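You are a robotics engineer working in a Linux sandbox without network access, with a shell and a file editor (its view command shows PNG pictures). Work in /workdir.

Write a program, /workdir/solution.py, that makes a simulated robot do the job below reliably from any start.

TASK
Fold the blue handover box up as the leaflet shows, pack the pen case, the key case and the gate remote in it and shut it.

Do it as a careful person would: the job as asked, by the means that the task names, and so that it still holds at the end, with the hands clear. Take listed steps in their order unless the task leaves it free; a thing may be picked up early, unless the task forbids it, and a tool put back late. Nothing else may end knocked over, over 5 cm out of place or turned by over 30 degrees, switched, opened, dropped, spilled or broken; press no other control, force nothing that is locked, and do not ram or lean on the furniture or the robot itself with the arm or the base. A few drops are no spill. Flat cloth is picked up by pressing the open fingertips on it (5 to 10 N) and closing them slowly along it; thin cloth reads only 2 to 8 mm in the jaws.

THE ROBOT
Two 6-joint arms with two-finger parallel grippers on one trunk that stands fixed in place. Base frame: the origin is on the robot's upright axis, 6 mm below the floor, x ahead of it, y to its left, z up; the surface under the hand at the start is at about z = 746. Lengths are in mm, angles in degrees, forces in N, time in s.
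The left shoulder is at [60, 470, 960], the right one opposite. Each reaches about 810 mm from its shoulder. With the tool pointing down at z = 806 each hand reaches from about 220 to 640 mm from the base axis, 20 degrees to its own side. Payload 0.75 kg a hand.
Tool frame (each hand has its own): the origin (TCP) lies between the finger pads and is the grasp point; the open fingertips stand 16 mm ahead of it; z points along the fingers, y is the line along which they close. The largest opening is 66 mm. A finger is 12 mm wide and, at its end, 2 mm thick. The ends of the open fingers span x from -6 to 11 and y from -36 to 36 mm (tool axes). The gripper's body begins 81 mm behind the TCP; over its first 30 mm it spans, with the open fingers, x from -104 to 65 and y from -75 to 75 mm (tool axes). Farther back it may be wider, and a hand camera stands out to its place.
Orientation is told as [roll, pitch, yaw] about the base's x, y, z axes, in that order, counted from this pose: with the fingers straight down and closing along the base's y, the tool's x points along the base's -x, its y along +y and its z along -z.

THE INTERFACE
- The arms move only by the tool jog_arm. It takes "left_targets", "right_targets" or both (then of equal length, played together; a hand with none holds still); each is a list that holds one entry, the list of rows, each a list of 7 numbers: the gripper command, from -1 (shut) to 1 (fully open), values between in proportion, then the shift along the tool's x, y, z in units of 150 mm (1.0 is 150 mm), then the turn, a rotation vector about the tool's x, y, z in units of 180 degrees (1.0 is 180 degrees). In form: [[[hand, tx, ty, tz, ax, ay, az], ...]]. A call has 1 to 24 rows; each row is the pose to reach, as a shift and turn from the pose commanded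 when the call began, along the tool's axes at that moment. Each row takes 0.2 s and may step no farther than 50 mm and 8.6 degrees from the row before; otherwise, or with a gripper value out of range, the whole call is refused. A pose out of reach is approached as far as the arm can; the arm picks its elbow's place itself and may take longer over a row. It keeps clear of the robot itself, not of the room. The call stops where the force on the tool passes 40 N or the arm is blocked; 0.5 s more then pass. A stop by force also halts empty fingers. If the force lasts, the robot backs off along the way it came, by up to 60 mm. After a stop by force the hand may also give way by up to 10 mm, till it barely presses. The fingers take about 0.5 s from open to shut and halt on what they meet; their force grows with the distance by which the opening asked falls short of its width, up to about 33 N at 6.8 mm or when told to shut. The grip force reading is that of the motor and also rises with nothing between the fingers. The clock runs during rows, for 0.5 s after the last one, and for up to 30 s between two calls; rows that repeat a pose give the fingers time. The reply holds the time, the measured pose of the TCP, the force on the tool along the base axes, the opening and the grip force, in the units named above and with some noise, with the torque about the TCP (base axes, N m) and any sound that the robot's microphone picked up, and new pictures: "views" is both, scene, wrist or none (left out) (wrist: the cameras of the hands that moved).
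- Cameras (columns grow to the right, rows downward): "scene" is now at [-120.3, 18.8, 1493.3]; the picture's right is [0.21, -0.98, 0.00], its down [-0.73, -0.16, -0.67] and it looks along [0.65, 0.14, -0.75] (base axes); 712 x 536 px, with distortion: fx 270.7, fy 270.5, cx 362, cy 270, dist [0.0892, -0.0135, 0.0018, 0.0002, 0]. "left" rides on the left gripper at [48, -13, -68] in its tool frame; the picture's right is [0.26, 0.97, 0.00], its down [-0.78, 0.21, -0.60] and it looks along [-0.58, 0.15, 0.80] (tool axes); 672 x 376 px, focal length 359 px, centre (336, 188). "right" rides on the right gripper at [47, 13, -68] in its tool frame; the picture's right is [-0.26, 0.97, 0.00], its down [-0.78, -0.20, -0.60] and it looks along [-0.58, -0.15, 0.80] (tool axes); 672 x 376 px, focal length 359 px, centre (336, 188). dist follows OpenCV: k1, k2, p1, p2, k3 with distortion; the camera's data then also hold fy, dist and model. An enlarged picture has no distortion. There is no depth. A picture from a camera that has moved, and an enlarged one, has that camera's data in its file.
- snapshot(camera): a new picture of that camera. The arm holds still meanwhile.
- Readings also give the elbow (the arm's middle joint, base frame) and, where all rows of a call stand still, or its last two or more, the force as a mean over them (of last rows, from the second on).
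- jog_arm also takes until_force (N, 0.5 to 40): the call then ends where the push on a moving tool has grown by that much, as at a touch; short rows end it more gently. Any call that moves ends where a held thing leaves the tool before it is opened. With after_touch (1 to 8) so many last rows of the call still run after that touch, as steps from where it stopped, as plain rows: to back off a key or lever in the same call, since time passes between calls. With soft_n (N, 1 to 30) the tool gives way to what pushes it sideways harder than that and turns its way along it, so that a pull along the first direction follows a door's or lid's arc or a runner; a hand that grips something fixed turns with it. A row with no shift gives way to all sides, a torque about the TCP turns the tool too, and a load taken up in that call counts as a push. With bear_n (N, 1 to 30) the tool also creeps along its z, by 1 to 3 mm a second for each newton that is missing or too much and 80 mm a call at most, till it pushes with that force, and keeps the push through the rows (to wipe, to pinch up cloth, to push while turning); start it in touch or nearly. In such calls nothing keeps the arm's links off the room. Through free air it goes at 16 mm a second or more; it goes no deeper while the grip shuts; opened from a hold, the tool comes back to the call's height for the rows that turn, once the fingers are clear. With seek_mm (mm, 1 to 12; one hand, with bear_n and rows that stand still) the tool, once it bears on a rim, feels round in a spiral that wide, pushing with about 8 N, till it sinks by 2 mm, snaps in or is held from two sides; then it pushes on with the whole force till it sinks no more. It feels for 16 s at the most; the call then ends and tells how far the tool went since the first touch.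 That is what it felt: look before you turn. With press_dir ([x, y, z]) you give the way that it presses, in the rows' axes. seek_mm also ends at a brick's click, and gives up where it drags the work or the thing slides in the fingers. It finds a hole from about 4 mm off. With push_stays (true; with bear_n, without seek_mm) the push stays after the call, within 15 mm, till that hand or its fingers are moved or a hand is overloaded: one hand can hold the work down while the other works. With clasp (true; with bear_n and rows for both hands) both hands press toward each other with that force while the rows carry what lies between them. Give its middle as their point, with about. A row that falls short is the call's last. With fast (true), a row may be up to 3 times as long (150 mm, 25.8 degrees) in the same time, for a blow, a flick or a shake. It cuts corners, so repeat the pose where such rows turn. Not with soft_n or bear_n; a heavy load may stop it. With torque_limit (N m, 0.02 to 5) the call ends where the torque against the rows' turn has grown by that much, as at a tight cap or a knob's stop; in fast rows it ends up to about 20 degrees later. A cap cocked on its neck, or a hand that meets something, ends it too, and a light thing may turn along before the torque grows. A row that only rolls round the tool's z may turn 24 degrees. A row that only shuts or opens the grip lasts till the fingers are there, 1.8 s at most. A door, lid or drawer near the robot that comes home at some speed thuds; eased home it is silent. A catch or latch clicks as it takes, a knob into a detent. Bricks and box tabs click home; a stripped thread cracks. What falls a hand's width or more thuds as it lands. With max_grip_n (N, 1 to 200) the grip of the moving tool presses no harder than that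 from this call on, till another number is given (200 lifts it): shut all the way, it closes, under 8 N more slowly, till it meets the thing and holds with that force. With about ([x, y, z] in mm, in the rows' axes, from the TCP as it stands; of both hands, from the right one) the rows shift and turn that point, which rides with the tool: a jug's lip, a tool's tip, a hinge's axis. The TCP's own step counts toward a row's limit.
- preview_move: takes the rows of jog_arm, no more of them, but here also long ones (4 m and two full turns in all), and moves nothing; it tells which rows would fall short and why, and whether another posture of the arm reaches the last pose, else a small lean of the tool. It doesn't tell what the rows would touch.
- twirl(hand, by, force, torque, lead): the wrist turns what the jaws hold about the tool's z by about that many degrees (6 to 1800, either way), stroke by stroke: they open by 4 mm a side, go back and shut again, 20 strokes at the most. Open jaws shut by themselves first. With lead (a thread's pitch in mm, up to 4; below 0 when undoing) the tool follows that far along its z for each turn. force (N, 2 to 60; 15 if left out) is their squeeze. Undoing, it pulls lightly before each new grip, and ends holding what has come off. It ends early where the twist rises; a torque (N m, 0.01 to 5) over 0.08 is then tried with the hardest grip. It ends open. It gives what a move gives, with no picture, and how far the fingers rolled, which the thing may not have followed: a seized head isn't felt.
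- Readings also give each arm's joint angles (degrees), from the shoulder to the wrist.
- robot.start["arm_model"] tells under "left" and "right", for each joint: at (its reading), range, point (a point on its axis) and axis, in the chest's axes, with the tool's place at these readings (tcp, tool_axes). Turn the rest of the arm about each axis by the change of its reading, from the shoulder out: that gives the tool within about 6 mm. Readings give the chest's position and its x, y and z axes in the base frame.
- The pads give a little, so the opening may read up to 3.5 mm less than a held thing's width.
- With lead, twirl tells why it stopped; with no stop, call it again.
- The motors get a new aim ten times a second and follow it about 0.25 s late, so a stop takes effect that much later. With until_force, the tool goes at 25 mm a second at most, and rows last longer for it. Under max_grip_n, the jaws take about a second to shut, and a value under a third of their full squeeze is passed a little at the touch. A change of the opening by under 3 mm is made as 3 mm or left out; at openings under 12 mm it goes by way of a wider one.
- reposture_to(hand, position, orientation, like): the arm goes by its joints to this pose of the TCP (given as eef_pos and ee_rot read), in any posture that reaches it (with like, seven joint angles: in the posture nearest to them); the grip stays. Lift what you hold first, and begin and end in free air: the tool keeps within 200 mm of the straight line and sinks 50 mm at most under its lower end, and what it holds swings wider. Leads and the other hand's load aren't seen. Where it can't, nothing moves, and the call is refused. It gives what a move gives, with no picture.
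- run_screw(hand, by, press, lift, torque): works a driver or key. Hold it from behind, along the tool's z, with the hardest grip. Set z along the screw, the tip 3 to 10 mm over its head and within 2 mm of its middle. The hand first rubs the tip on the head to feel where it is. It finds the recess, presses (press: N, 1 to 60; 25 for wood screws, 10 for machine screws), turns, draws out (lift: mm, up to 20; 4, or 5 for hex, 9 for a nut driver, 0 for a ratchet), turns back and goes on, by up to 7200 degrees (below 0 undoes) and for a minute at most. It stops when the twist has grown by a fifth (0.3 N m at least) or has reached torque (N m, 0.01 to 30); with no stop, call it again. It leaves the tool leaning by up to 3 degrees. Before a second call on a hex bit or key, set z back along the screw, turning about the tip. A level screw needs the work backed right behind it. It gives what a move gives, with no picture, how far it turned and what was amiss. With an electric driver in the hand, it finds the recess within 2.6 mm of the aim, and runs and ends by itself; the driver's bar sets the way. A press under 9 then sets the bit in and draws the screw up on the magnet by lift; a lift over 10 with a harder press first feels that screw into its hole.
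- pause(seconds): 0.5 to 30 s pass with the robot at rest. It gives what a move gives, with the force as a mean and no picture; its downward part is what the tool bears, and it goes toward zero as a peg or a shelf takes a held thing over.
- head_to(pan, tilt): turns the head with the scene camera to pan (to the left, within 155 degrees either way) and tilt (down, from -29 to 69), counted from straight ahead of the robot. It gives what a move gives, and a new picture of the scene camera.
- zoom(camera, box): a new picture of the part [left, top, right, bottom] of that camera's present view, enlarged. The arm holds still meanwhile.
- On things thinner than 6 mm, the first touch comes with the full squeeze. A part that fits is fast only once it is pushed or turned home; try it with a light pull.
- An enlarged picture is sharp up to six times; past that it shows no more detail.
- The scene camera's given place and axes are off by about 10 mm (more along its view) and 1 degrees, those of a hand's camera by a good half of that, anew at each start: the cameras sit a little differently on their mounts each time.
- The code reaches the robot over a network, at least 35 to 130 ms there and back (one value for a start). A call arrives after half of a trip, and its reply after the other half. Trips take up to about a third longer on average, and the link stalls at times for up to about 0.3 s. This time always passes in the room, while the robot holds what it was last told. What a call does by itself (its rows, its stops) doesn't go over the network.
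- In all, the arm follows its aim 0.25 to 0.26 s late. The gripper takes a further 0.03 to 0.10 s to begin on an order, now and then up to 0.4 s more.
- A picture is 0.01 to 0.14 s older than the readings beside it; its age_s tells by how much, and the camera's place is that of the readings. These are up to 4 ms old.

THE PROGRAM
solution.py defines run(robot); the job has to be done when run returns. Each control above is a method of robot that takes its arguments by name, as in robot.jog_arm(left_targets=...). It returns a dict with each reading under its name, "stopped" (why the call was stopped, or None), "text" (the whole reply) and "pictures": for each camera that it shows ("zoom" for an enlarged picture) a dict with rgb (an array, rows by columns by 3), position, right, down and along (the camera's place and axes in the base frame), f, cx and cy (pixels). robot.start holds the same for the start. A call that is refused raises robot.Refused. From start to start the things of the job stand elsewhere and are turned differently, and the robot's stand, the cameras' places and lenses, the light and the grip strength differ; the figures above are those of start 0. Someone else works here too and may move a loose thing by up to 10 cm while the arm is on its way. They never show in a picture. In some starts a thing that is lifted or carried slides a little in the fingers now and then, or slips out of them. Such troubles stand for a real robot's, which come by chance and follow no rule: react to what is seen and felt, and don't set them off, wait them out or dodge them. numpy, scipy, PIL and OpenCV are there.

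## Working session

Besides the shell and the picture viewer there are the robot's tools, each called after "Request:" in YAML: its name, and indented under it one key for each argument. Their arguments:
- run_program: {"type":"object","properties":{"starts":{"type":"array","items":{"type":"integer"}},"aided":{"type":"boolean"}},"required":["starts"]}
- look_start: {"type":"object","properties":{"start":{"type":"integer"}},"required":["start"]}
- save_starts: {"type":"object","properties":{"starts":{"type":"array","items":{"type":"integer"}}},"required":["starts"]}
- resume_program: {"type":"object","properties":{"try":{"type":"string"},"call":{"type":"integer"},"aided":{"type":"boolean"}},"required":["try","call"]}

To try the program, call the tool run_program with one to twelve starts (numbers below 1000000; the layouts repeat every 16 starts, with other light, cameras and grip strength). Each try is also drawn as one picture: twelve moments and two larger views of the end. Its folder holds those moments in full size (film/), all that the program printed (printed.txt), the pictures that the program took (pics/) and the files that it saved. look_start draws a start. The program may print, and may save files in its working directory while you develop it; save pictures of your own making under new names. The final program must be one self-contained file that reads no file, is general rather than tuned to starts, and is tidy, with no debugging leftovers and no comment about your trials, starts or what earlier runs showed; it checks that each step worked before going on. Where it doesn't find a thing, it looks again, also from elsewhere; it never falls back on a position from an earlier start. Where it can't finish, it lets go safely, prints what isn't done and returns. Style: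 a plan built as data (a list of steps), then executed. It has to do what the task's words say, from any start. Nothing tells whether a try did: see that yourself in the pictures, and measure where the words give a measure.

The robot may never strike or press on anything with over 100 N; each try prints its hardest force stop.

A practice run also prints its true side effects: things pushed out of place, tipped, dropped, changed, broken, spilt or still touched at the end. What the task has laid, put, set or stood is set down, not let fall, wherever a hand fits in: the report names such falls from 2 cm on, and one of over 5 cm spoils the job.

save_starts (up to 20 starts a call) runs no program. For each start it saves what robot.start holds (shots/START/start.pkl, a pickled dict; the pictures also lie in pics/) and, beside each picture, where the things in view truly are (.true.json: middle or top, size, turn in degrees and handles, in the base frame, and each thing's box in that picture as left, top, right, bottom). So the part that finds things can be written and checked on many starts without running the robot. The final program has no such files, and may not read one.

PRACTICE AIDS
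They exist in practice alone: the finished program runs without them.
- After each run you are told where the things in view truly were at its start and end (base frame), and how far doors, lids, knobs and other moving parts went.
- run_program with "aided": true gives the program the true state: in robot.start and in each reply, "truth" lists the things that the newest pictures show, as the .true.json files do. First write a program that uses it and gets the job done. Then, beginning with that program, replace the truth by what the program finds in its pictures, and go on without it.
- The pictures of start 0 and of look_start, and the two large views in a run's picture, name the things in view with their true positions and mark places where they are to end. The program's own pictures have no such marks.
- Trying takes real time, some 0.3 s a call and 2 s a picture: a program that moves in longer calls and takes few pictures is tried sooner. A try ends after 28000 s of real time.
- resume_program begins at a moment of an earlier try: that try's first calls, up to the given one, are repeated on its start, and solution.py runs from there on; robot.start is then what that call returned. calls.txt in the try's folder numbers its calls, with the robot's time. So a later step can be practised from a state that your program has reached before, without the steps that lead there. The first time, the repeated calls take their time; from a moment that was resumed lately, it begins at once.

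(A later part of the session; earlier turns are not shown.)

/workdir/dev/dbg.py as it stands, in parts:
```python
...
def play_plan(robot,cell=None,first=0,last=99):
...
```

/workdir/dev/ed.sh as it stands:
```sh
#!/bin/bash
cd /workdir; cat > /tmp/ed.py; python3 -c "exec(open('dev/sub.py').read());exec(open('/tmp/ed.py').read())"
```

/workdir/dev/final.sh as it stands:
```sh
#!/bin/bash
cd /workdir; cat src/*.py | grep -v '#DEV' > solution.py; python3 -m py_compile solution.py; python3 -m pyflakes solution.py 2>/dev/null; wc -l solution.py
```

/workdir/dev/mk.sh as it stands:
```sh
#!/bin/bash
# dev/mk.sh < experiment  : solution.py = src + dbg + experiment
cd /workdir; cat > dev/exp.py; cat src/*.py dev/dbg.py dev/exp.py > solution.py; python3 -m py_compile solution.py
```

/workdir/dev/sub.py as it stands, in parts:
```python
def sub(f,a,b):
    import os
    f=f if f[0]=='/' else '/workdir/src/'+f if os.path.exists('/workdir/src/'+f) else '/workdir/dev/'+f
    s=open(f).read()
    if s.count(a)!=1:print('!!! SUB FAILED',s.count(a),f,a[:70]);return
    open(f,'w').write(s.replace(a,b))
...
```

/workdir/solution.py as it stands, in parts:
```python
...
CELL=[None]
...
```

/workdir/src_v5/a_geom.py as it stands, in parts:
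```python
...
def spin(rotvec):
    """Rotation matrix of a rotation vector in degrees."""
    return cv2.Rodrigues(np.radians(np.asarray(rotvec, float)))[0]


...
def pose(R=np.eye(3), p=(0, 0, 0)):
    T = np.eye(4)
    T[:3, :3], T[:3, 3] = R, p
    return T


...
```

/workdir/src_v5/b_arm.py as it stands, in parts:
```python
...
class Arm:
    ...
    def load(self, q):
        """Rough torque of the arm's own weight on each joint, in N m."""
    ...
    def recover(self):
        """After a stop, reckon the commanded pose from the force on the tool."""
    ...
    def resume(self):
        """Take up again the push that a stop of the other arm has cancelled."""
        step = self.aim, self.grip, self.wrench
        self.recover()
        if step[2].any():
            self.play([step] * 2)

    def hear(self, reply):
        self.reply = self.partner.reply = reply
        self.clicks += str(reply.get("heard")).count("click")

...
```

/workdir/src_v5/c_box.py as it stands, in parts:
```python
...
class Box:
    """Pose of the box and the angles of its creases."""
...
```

Request:
resume_program:
  try: "126_start428"
  call: 488
  aided: true

```text
start 428: the program ran to its end; ended at 2116 s after 528 calls; force stops 0; side effects: none; picture: runs/128_start428/film.png
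truly, at the start (base frame, mm): blue handover box middle [351.0, 93.0, 732.0], turned 25.0 degrees; pen case middle [484.0, -251.0, 746.0], turned 86.0 degrees; blue handover box inside top [350.0, 95.0, 734.0], turned 25.0 degrees; key case middle [609.0, -288.0, 746.0], turned 89.0 degrees; gate remote middle [550.0, -237.0, 745.0], turned 77.0 degrees; blue handover box front wall middle [395.0, -2.0, 732.0], turned to -0.0 degrees (shut 90.0, open 0.0); blue handover box left side middle [242.0, 44.0, 732.0], turned to -0.0 degrees (shut 90.0, open 0.0); blue handover box back wall middle [308.0, 189.0, 732.0], turned to -0.0 degrees (shut 90.0, open 0.0); blue handover box wall top middle [407.0, -28.0, 732.0], turned to -0.0 degrees (shut 90.0, open 0.0); blue handover box right side middle [460.0, 143.0, 732.0], turned to -0.0 degrees (shut 90.0, open 0.0); blue handover box left front ear middle [286.0, -52.0, 732.0], turned to -0.0 degrees (shut 90.0, open 0.0); blue handover box inner wall middle [418.0, -54.0, 732.0], turned to -0.0 degrees (shut 90.0, open 0.0); blue handover box right front ear middle [503.0, 47.0, 732.0], turned to -0.0 degrees (shut 90.0, open 0.0); blue handover box right back ear middle [416.0, 238.0, 732.0], turned to 0.0 degrees (shut 90.0, open 0.0); blue handover box lid middle [266.0, 279.0, 732.0], turned to -0.0 degrees (shut 90.0, open 0.0); blue handover box right lid wing middle [364.0, 327.0, 732.0], turned to 0.0 degrees (shut 90.0, open 0.0)
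truly, at the end (base frame, mm): blue handover box middle [413.0, -6.0, 732.0], turned 18.0 degrees; pen case middle [407.0, 22.0, 744.0], turned 18.0 degrees; blue handover box inside top [413.0, -4.0, 734.0], turned 18.0 degrees
truly, parts that move: blue handover box front wall turns from 90 (shut) to 0 (open) degrees: -0 at the start, -0.1 to 90.4 on the way, 89.4 at the end; blue handover box left side turns from 90 (shut) to 0 (open) degrees: -0 at the start, -0 to 144.4 on the way, 89.7 at the end; blue handover box back wall turns from 90 (shut) to 0 (open) degrees: -0 at the start, -0.9 to 90.6 on the way, 87.7 at the end; blue handover box wall top turns from 90 (shut) to 0 (open) degrees: -0 at the start, -10.4 to 94.8 on the way, 91.5 at the end; blue handover box right side turns from 90 (shut) to 0 (open) degrees: -0 at the start, -0 to 144.7 on the way, 90 at the end; blue handover box left front ear turns from 90 (shut) to 0 (open) degrees: -0 at the start, -18.5 to 135.4 on the way, 89.6 at the end; blue handover box inner wall turns from 90 (shut) to 0 (open) degrees: -0 at the start, -52.4 to 109.7 on the way, 87.7 at the end; blue handover box right front ear turns from 90 (shut) to 0 (open) degrees: -0 at the start, -19.1 to 141.7 on the way, 89.6 at the end
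```

```bash
cd /workdir; ls runs | tail -3; awk '/== 16/{exit} {print}' runs/128_start428/log.txt | cut -c1-210 | head -90; grep -E "While|DONE|^== |sight" runs/128_start428/log.txt | cut -c1-170 | tail -42
```

```text
126_start430
126_start431
128_start428
== 14 crease the front wall's top
[1 0s] look  593/677 [366. 131.] 28 F=22.4 T=1.7 I=-36.6
[2 0s] look  590/677 [366. 131.] 28 F=22.4
  plan 0.0 [366. 131.] 28 [0.0, 0.0]
  stroke left -20.0 1 0 0.0
[14 1073s] clamp tip [-91.1 -16.   24.9] F [ 1.  -0.8  3.2] w 2.2 33.3 box[372, 133, 732],29,t0 L=89.9 R=85.5 LF=84.2 RF=83.9 LB=84.9 RB=83.3 F=26.4 T=-5.3 I=-32.3
[15 1073s] look  297/321 [368. 134.] 29 T=1.5(-5.3)
  stroke right 0 1 0 0.0
[26 1093s] under tip [ -52.7 -161.8   24.7] F [ 6.   1.3 -4.2] w 65.5 0.0 box[370, 134, 732],29,t0 L=92.0 LF=88.2 F=34.6 T=-3.4 I=-26.5
[29 1108s] up tip [ -52.  -112.4   87.2] F [-2.6 -2.3 -2.9] w 65.9 1.0 box[370, 134, 732],29,t0 R=84.5 RF=86.8 F=71.7 T=1.3 I=-12.0
[32 1114s] look  286/329 [366. 135.] 29 F=37.6(39.3) T=4.8(-2.6) I=-33.4(-23.4)
[33 1114s] look  305/336 [367. 135.] 29 F=37.4(39.3) T=5.3(-2.6) I=-33.2(-23.4)
  plan 0.8 [367. 120.] 39 [0.0, 0.4, 0.2]
[39 1128s] look  353/416 [368. 118.] 38 L=85.6(86.2) LF=90.2(81.7) T=6.0(-2.6) I=-32.2(-23.5)
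  stroke left -15 -1 0 0.4
[45 1138s] look  453/536 [372. 121.] 38 LF=90.5(81.5) RB=83.1(76.0) T=6.5(-2.6) I=-31.7(-23.5)
  stroke right -33 1 0 0.3
  TXT 54 stopped (right hand): the arm was blocked; the commanded pose is now the measured one
[54 1168s] bent tip [  -3.7 -127.5    7.1] F [-0.1  0.6  2.1] w 2.5 29.5 box[375, 120, 732],38,t0 L=86.1 R=86.4 LF=82.0 RF=84.1 RB=76.0 F=0.0 T=91.8 I=19.7
[57 1179s] look FAILED 155/517 [388. 122.] 39 RB=83.1(71.5) F=-0.4(13.7) T=61.3(44.6) I=58.0(9.7)
[59 1184s] look FAILED 156/517 [388. 122.] 39 LF=90.5(79.6) RB=83.1(71.5) F=-0.5 T=61.1 I=57.8
[61 1184s] look  484/582 [427.  74.] 40 LF=92.5(79.6) RB=83.1(71.5) F=11.0 T=30.8 I=27.2
   cpu 8 clock 1184 box[430, 73, 732],40,t0 LF=79.6 RB=71.5 F~13.7 T~44.6 I~9.7
SAVED 14 at call 61
== 15 roll the inner wall over into its slots
[62 1184s] look  488/582 [427.  74.] 40 LF=92.4(79.6) RB=83.1(71.5) F=11.0 T=31.1 I=26.8
[66 1192s] look  486/574 [427.  74.] 40 LF=92.5(79.6) RB=83.1(71.5)
  plan 0.3 [427.  74.] 20 [0.0, 0.0, 0.0]
  stroke left -20.0 1 0 0.0
[75 1210s] clamp tip [-91.9 -15.   24.9] F [0.6 6.4 0.9] w 2.2 33.3 box[432, 76, 732],40,t0 L=90.8 F=8.0
[80 1218s] look  475/552 [430.  74.] 21 L=84.4(86.4) LF=90.2(79.4) RB=83.1(71.7) T=31.0(44.6) I=26.3(9.7)
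  stroke left 0 -1 0 0.0
[88 1230s] look  525/624 [430.  74.] 21 LF=90.2(79.4) RB=83.1(71.7) T=31.3(44.6) I=26.4(9.7)
  stroke right -25 1 1 0.0
[95 1244s] rolled -145,48 x0.0 tip [ -14.  -148.8   47.9] F [-6.3 -2.4  1.8] w 19.4 0.0 box[433, 74, 732],21,t0 L=86.3 F=13.5 T=46.1
[96 1247s] rolled -129,58 x0.5 tip [ -18.8 -120.9   56.9] F [-0.5 -0.8 -2.2] w 40.3 0.1 box[433, 74, 732],21,t0 F=29.6 T=58.4 I=14.7
[97 1249s] rolled -111,64 x-0.6 tip [ -20.9 -107.4   60. ] F [-8.2 -4.1  2.7] w 54.7 0.1 box[433, 74, 732],21,t0 L=85.0 F=37.7 T=65.0 I=17.8
[98 1252s] rolled -85,64 x-1.1 tip [-19.2 -84.   57.9] F [-8.3 -4.   2.8] w 60.8 0.1 box[433, 74, 732],21,t0 L=83.1 LF=81.7 F=50.7 T=78.7 I=24.5
[99 1255s] rolled -74,66 x-1.3 tip [-17.9 -72.6  61. ] F [-3.2 -3.9  2. ] w 42.5 2.7 box[433, 74, 732],21,t0 R=85.5 F=52.9 I=26.8
[100 1257s] rolled -59,72 x-1.5 tip [-17.  -61.3  65.5] F [-11.6  -6.9   2.1] w 46.1 2.3 box[433, 74, 732],21,t0 L=82.1 LF=84.6 RF=85.8 F=65.4 T=70.3 I=24.6
[101 1258s] rolled -50,72 x-1.1 tip [-15.1 -51.4  66.6] F [-5.2 -4.3  2.7] w 49.3 1.5 box[433, 74, 732],21,t0 R=84.4 LF=86.8 RF=87.5 F=76.2 T=65.3 I=21.1
[102 1259s] rolled -44,70 x-0.9 tip [-14.9 -47.4  67.1] F [-5.8 -6.4  6.2] w 52.6 1.2 box[433, 74, 732],21,t0 F=77.7
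[103 1261s] rolled -40,54 x-0.5 tip [-20.9 -44.1  40.7] F [8.6 5.3 3.1] w 50.0 2.5 box[433, 74, 732],21,t0 L=89.6 R=89.6 LF=89.1 RF=89.1 F=81.6 T=75.7 I=45.3
[104 1263s] rolled -39,43 x0.1 tip [-22.5 -46.   27.6] F [6.2 4.2 1.8] w 47.5 1.1 box[433, 73, 732],21,t0 F=86.3 T=79.1 I=58.7
[105 1265s] rolled -43,33 x1.1 tip [-29.5 -46.   14.6] F [ 7.5  4.4 -0.4] w 39.2 0.7 box[433, 73, 732],21,t0 F=88.3 T=90.9 I=57.0
[106 1267s] rolled -52,23 x1.5 tip [-30.8 -51.5   7.8] F [-2.4 -1.7  3. ] w 28.4 1.9 box[433, 73, 732],21,t0 T=94.8 I=62.3
[107 1268s] rolled -64,17 x1.4 tip [-30.1 -57.7   5.9] F [1.3 2.7 9. ] w 22.0 22.7 box[433, 74, 732],21,t0 T=86.2 I=78.0
[108 1270s] rolled -73,16 x0.4 tip [-29.7 -69.5   5.2] F [-0.   1.8  2.5] w 10.1 13.8 box[433, 74, 732],21,t0 F=89.8 T=69.6 I=108.6
[109 1272s] clamp tip [-29.4 -75.4   5.2] F [-2.6  0.2  5.8] w 8.3 26.6 box[433, 74, 732],21,t0 T=70.5 I=109.7
[112 1281s] rocked 8 tip [-33.7 -76.3   3.9] F [ 1.4  2.2 10.1] w 8.6 27.1 box[431, 72, 732],21,t0 T=75.2 I=105.1
[116 1288s] clamp tip [-24.4 -77.6  12. ] F [-3.5 -1.3  2.4] w 8.3 33.1 box[429, 70, 732],21,t0 T=77.1 I=103.3
[118 1296s] rocked 8 tip [-29.5 -78.7   9.6] F [0.9 2.3 9.9] w 8.6 32.5 box[427, 68, 732],21,t0 T=79.4 I=101.1
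  TXT 119 heard: click, click
[119 1300s] rocked 14 tip [-30.9 -78.7   6.2] F [ 2.6  2.5 11.8] w 8.6 32.7 box[427, 68, 732],21,t0 T=80.4 I=100.1
[121 1304s] opened tip [-31.5 -78.6   5.9] F [-3.6 -1.3  0.4] w 26.3 0.0 box[427, 67, 732],21,t0 I=99.1
[129 1320s] top tip [-36.4 -61.8  30.7] F [3.2 6.7 8.4] w 0.0 23.3 box[427, 67, 732],21,t0 
[139 1342s] look  0/0 [423.  67.] 21 L=90.0 RF=90.0 F=90.0 T=90.0 I=90.0
   cpu 4 clock 1342 box[427, 67, 732],21,t0 
SAVED 15 at call 139
== 14 crease the front wall's top
== 15 roll the inner wall over into its slots
== 16 square the left back ear
== 17 square the right back ear
== 18 raise the back wall
== 19 fold in the lid's left wing
== 20 crease the left wing well
== 21 fold in the lid's right wing
== 22 crease the right wing well
== 23 fold in the lid's flap
== 24 pack the pen case
[299] sight pen case scene -0.06
[300] sight pen case scene 0.93 [ 480.  -251.3  709.1] 86 inbox [-109.8 -293.6] true (array([ 474., -250.,  718.]), 86.0)
[307] sight pen case right 0.9 [ 476.5 -249.8  709.1] 86 inbox [-112.1 -290.6] true (array([ 474., -250.,  718.]), 86.0)
[326] sight pen case scene 0.83 [420.8  81.4 707.1] 29 inbox [ 1.2 25.7] true (array([414.,  83., 716.]), 30.0)
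== 25 pack the key case
[328] sight key case scene 0.14
[329] sight key case scene 0.92 [ 605.  -288.8  709.1] 89 inbox [ -19.  -387.4] true (array([ 599., -287.,  718.]), 89.0)
[335] sight key case right 0.95 [ 602.5 -287.3  709.1] 89 inbox [ -20.4 -384.8] true (array([ 599., -287.,  718.]), 89.0)
[354] sight key case scene 0.87 [413.5  14.2 707.1] 29 inbox [-37.5 -25.6] true (array([405.,  14., 716.]), 30.0)
== 26 pack the gate remote
[356] sight gate remote scene 0.08
[357] sight gate remote scene 0.93 [ 546.  -236.3  709.1] 78 inbox [ -49.6 -308.7] true (array([ 541., -236.,  717.]), 78.0)
[379] sight gate remote scene 0.13
[380] sight gate remote scene 0.93 [ 546.  -236.3  709.1] 78 inbox [  -6.6 -293.6] true (array([ 541., -236.,  717.]), 78.0)
[387] sight gate remote right 0.95 [ 545.  -234.8  709.1] 79 inbox [  -6.7 -291.8] true (array([ 541., -236.,  717.]), 78.0)
[404] sight gate remote scene 0.85 [459.1  24.3 707.1] 27 inbox [ 48.9 -23.3] true (array([451.,  25., 715.]), 30.0)
== 27 draw nearer and pack what lay too far off
[406] sight pen case scene 0.84 [394.1  45.3 707.1] 29 inbox [ 2.8 27.2] true (array([387.,  46., 716.]), 29.0)
[408] sight key case scene 0.9 [384.1 -20.7 707.1] 30 inbox [-38.6 -25.2] true (array([377., -20., 716.]), 29.0)
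[410] sight gate remote scene 0.85 [459.1  24.3 707.1] 27 inbox [ 48.9 -23.3] true (array([451.,  25., 715.]), 30.0)
== 28 see that all three lie in the box
[412] sight pen case scene 0.84 [394.1  45.3 707.1] 29 inbox [ 2.8 27.2] true (array([387.,  46., 716.]), 29.0)
[414] sight key case scene 0.9 [384.1 -20.7 707.1] 30 inbox [-38.6 -25.2] true (array([377., -20., 716.]), 29.0)
[416] sight gate remote scene 0.85 [459.1  24.3 707.1] 27 inbox [ 48.9 -23.3] true (array([451.,  25., 715.]), 30.0)
== 29 shut the lid
ALL DONE box[413, -6, 732],18,t0 L~89.7 R~90.0 LF~89.6 RF~89.6 LB~89.5 RB~89.5 F~89.4 T~91.5 I~87.7 B~87.7 lid~94.8 flap~84.9 LW~90.1 RW~93.8
```

```bash
cd /workdir && grep -A1 -E "TXT.*blocked" runs/*/log.txt | cut -c1-200 | tail -24; grep -n "TXT" runs/128_start428/log.txt | cut -c1-160; grep -n "robot\.\(pause\|reposture_to\|head_to\|jog_arm\)" src/*.py | cut -c1-140; grep -n "\.hold(" src/*.py | cut -c1-100; sed -n 1,26p dev/dbg.py | cut -c1-220
```

```text
runs/067_start0/log.txt:  TXT 447 stopped (left hand): the arm was blocked (hand on the other arm); the commanded pose is now the measured one
runs/067_start0/log.txt-[455 1099s] pressed 4.1 tip [72.9 29.6  4.1] F [-4.5  1.4 21.9] w 65.7 0.0 box[421, 80, 751],-9,t2 LB=77.8 B=0.6
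runs/067_start0/log.txt:  TXT 456 stopped in row 12 (left hand): the arm was blocked (hand on the other arm); the commanded pose is now the measured one
runs/067_start0/log.txt-[458 1112s] swept tip [72.8 40.   3.4] F [ 4.3 -2.9 -0.4] w 27.4 0.2 box[417, 78, 748],-7,t0 RB=106.2
--
runs/067_start0/log.txt:  TXT 472 stopped in row 11 (left hand): the arm was blocked (hand on the other arm); the commanded pose is now the measured one
runs/067_start0/log.txt-[474 1145s] swept tip [67.2 39.5  2.8] F [ 6.1 -2.7  2.9] w 30.7 0.4 box[415, 77, 748],-5,t0 RB=105.2
--
runs/128_start428/log.txt:  TXT 54 stopped (right hand): the arm was blocked; the commanded pose is now the measured one
runs/128_start428/log.txt-[54 1168s] bent tip [  -3.7 -127.5    7.1] F [-0.1  0.6  2.1] w 2.5 29.5 box[375, 120, 732],38,t0 L=86.1 R=86.4 LF=82.0 RF=84.1 RB=76.0 F=0.0 T=91.8 I=19.7
18:  TXT 54 stopped (right hand): the arm was blocked; the commanded pose is now the measured one
53:  TXT 119 heard: click, click
src/b_arm.py:120:        self.hear(self.robot.reposture_to(hand=self.side, position=T[:3, 3].tolist(), orientation=turn.tolist(), like=like.
src/b_arm.py:242:        self.hear(self.robot.pause(seconds=seconds))
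src/b_arm.py:256:            self.hear(self.robot.jog_arm(**{self.side + "_targets": [rows]}, **options))
src/e_cell.py:206:        cell.head = cell.robot.head_to(pan=pan, tilt=tilt)["pictures"]["scene"]
src/g_fold.py:44:    arm.hold(wait if held else 0.5)
src/g_fold.py:58:        arm.hold(4)
src/g_fold.py:128:    arm.hold(10)
src/g_fold.py:174:    arm.hold(8)
src/g_fold.py:216:    arm.hold(8)
src/g_fold.py:291:        arm.hold(9)
src/g_fold.py:310:    arm.hold(3)
src/g_fold.py:377:    arm.hold(4)
src/g_fold.py:442:    arm.hold(8)
src/g_fold.py:488:        arm.hold(8)
src/h_pack.py:297:        left.hold(10)
import sys,pickle,time,glob
np.set_printoptions(suppress=True,linewidth=220,precision=1)
TN={'left side':('side',-1),'right side':('side',1),'left front ear':('front ear',-1),'right front ear':('front ear',1),'left back ear':('back ear',-1),'right back ear':('back ear',1),'front wall':'front','wall top':'top
SH={('side',-1):'L',('side',1):'R',('front ear',-1):'LF',('front ear',1):'RF',('back ear',-1):'LB',('back ear',1):'RB','front':'F','top':'T','inner':'I','back':'B','lid':'lid','flap':'flap',('wing',-1):'LW',('wing',1):'R
VERBOSE=0
class Spy:
    """Development wrapper: logs extra reply text, keeps the newest truth."""
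    def __init__(s,robot):
        s._r=robot;s.start=robot.start;s.Refused=robot.Refused;s.n=0;s.folds={};s.seen={};s.box=None;s.clock=0;s.things={};s._truth(robot.start)
        sys.stdout=open('log.txt','w',buffering=1)
    def _truth(s,r):
        if r.get('truth'):
            s.seen={TN[t['name'][18:]]:t['now'] for t in r['truth'] if t['name'][18:] in TN};s.folds.update(s.seen)
            s.things.update({t['name']:t for t in r['truth']});s.box=s.things.get('blue handover box')
    def __getattr__(s,k):
        def f(**kw):
            r=getattr(s._r,k)(**kw);s.n+=1;s._truth(r);s.clock=r.get('clock',s.clock)
            if k in('jog_arm','reposture_to','pause'):
                for l in r['text'].split('\n'):
                    if not l.startswith(('left_','right_','chest','head','clock','left joints','right joints','stops so far')):print('  TXT',s.n,l[:260])
            return r
        return f
    def tr(s,all=False):
        if not s.box:return ''
        old=s.__dict__.setdefault('old',{});ks=[k for k in SH if k in s.folds and (all or abs(s.folds[k]-old.get(k,0))>.9)];old.update({k:s.folds[k] for k in ks})
        return f"box{[int(v) for v in s.box['centre']]},{s.box['yaw']:.0f},t{s.box['tilt']} "+' '.join(f"{SH[k]}{'=' if k in s.seen else '~'}{s.folds[k]:.1f}" for k in ks)
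```

```bash
cd /workdir && bash dev/ed.sh <<'E'
sub('b_arm.py','''        self.hear(self.robot.pause(seconds=seconds))
''','''        """Stay still. If the robot takes a long push for a blocked arm and ends it, go on from where the hand is."""
        self.hear(self.robot.pause(seconds=seconds))
        if "commanded pose" in self.reply["text"]:
            self.recover()
            self.partner.resume()
''')
E
bash dev/mk.sh <<'E'
@experiment
def run(robot):
    cell=load(robot,'126_start428/state_c.pkl')
    F={**cell.box.folds,('side',-1):80.,('side',1):87.,('back ear',-1):85.,('back ear',1):84.,('front ear',-1):81.,('front ear',1):83.,'front':22.,'top':0.5,'inner':-35.}
    cell.box=Box(pose(spin(Z*28),(365,131,cell.box.T[2,3])),F)
    for a in cell.arms:a.recover()
    play_plan(robot,cell,14,15)
E
```

```text
(no output)
```

Request:
resume_program:
  try: "126_start428"
  call: 488
  aided: true

```text
start 428: the program ran to its end; ended at 1288 s after 110 calls; force stops 0; side effects: none; picture: runs/129_start428/film.png
truly, at the start (base frame, mm): blue handover box middle [351.0, 93.0, 732.0], turned 25.0 degrees; pen case middle [484.0, -251.0, 746.0], turned 86.0 degrees; blue handover box inside top [350.0, 95.0, 734.0], turned 25.0 degrees; key case middle [609.0, -288.0, 746.0], turned 89.0 degrees; gate remote middle [550.0, -237.0, 745.0], turned 77.0 degrees; blue handover box front wall middle [395.0, -2.0, 732.0], turned to -0.0 degrees (shut 90.0, open 0.0); blue handover box left side middle [242.0, 44.0, 732.0], turned to -0.0 degrees (shut 90.0, open 0.0); blue handover box back wall middle [308.0, 189.0, 732.0], turned to -0.0 degrees (shut 90.0, open 0.0); blue handover box wall top middle [407.0, -28.0, 732.0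], turned to -0.0 degrees (shut 90.0, open 0.0); blue handover box right side middle [460.0, 143.0, 732.0], turned to -0.0 degrees (shut 90.0, open 0.0); blue handover box left front ear middle [286.0, -52.0, 732.0], turned to -0.0 degrees (shut 90.0, open 0.0); blue handover box inner wall middle [418.0, -54.0, 732.0], turned to -0.0 degrees (shut 90.0, open 0.0); blue handover box right front ear middle [503.0, 47.0, 732.0], turned to -0.0 degrees (shut 90.0, open 0.0); blue handover box right back ear middle [416.0, 238.0, 732.0], turned to 0.0 degrees (shut 90.0, open 0.0); blue handover box lid middle [266.0, 279.0, 732.0], turned to -0.0 degrees (shut 90.0, open 0.0); blue handover box right lid wing middle [364.0, 327.0, 732.0], turned to 0.0 degrees (shut 90.0, open 0.0)
truly, at the end (base frame, mm): blue handover box middle [372.0, 114.0, 732.0], turned 37.0 degrees; pen case middle [484.0, -251.0, 746.0], turned 86.0 degrees; blue handover box inside top [371.0, 115.0, 734.0], turned 37.0 degrees; gate remote middle [550.0, -237.0, 745.0], turned 77.0 degrees; blue handover box right lid wing middle [333.0, 345.0, 732.0], turned to 0.7 degrees (shut 90.0, open 0.0); blue handover box lid flap middle [190.0, 352.0, 732.0], turned to 0.0 degrees (shut 90.0, open 0.0); blue handover box lid middle [248.0, 276.0, 732.0], turned to -0.0 degrees (shut 90.0, open 0.0)
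truly, parts that move: blue handover box front wall turns from 90 (shut) to 0 (open) degrees: -0 at the start, -0 to 89.8 on the way, 89.4 at the end; blue handover box left side turns from 90 (shut) to 0 (open) degrees: -0 at the start, -0 to 92 on the way, 89 at the end; blue handover box back wall turns from 90 (shut) to 0 (open) degrees: -0 at the start, -0.8 to 0.5 on the way, -0 at the end; blue handover box wall top turns from 90 (shut) to 0 (open) degrees: -0 at the start, -5.3 to 96.2 on the way, 86.7 at the end; blue handover box right side turns from 90 (shut) to 0 (open) degrees: -0 at the start, -0 to 90 on the way, 89 at the end; blue handover box left front ear turns from 90 (shut) to 0 (open) degrees: -0 at the start, -0 to 92.9 on the way, 89.6 at the end; blue handover box inner wall turns from 90 (shut) to 0 (open) degrees: -0 at the start, -32.4 to 106.5 on the way, 92.5 at the end; blue handover box right front ear turns from 90 (shut) to 0 (open) degrees: -0 at the start, -0 to 91 on the way, 89.6 at the end
```

```bash
cd /workdir; sed -n '15,60p' runs/129_start428/log.txt | grep -v rolled | cut -c1-190; bash dev/final.sh; cp solution.py final_v6.py; wc -l solution.py; grep -c "DEV\|CELL\[" solution.py; grep -n "print(\|open(" solution.py; diff final_v5.py final_v6.py | grep -c '^[<>]'
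```

```text
  stroke left -15 -1 0 0.4
[44 1138s] look  452/526 [370. 116.] 38 RB=83.0(74.6) T=5.4(-2.7) I=-31.6(-24.3)
  stroke right -33 1 0 0.2
  TXT 53 stopped (right hand): the arm was blocked; the commanded pose is now the measured one
[54 1168s] bent tip [  -3.  -128.1    6.9] F [-1.9  0.1  3.9] w 3.6 25.4 box[375, 117, 732],39,t0 L=85.7 LF=83.2 RF=84.0 RB=74.6 F=2.9 T=82.9 I=25.4
[57 1179s] look  469/524 [372. 118.] 39 LF=81.2(80.0) RB=83.0(74.6) F=10.9(13.8) T=30.6(45.9) I=26.7(7.7)
   cpu 5 clock 1179 box[375, 117, 732],39,t0 LF=80.0 F=13.8 T=45.9 I=7.7
SAVED 14 at call 57
== 15 roll the inner wall over into its slots
[58 1179s] look  466/522 [372. 118.] 39 RB=83.0(74.6) F=10.9(13.8) T=30.8(45.9) I=26.5(7.7)
  stroke right -40 1 0.65 0.8
[80 1217s] clamp tip [-20.7 -69.8  19.9] F [-2.5  1.1 11.4] w 20.2 31.8 box[375, 117, 732],39,t0 T=94.7 I=65.7
[82 1225s] rocked 8 tip [-23.1 -75.   19.1] F [-13.   -5.4  14.5] w 8.3 28.1 box[373, 116, 732],38,t0 L=88.5 R=88.5 F=89.8 T=73.8 I=106.5
[83 1229s] rocked 14 tip [-23.8 -75.1  16.3] F [-5.9 -2.8 11.9] w 8.3 28.2 box[373, 116, 732],38,t0 T=76.0 I=104.3
[84 1233s] rocked 20 tip [-27.5 -74.7  13.2] F [-6.2 -3.7 17.7] w 8.3 28.3 box[372, 115, 732],38,t0 T=78.2 I=102.1
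[85 1237s] rocked 20 tip [-28.3 -74.7   9.8] F [-15.6  -5.3  21.6] w 8.3 28.0 box[372, 115, 732],38,t0 T=80.1 I=100.3
  TXT 86 heard: click, click
[86 1241s] rocked 20 tip [-30.1 -74.3   7. ] F [-16.7  -5.2  22. ] w 8.3 27.8 box[372, 114, 732],37,t0 
[89 1246s] opened tip [-29.8 -74.6   7. ] F [-0.6 -0.6  0.4] w 26.3 0.1 box[372, 114, 732],37,t0 I=99.1
[97 1262s] top tip [-16.5 -72.6  56.3] F [ 4.3  0.7 20.8] w 0.0 23.7 box[372, 114, 732],37,t0 T=86.4 I=92.8
[109 1286s] look  0/0 [369. 114.] 37 L=90.0 R=90.0 LF=90.0 RF=90.0 F=90.0 T=90.0 I=90.0
   cpu 1 clock 1286 box[372, 114, 732],37,t0 
SAVED 15 at call 109
ALL DONE box[372, 114, 732],37,t0 L~89.0 R~89.0 LF~89.6 RF~89.6 LB~84.9 RB~74.7 F~89.4 T~86.7 I~92.5 B~-0.0 lid=-0.0 flap=0.0 LW~0.0 RW=0.7
2342 solution.py
2342 solution.py
0
1116:            print(f"Looking again, since {trouble}")
2321:                print(f"While letting go: {trouble}")
2331:            print(f"While trying to {what}: {trouble}")
2340:            print("Not done:", "; ".join(what for what, *_ in PLAN[number:]))
2342:    print("The box is folded, packed and shut.")
43
```

```bash
cd /workdir && cmp solution.py final_v6.py && python3 -m py_compile solution.py && echo clean-v6 && ls runs | tail -3
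```

```text
clean-v6
126_start431
128_start428
129_start428
```

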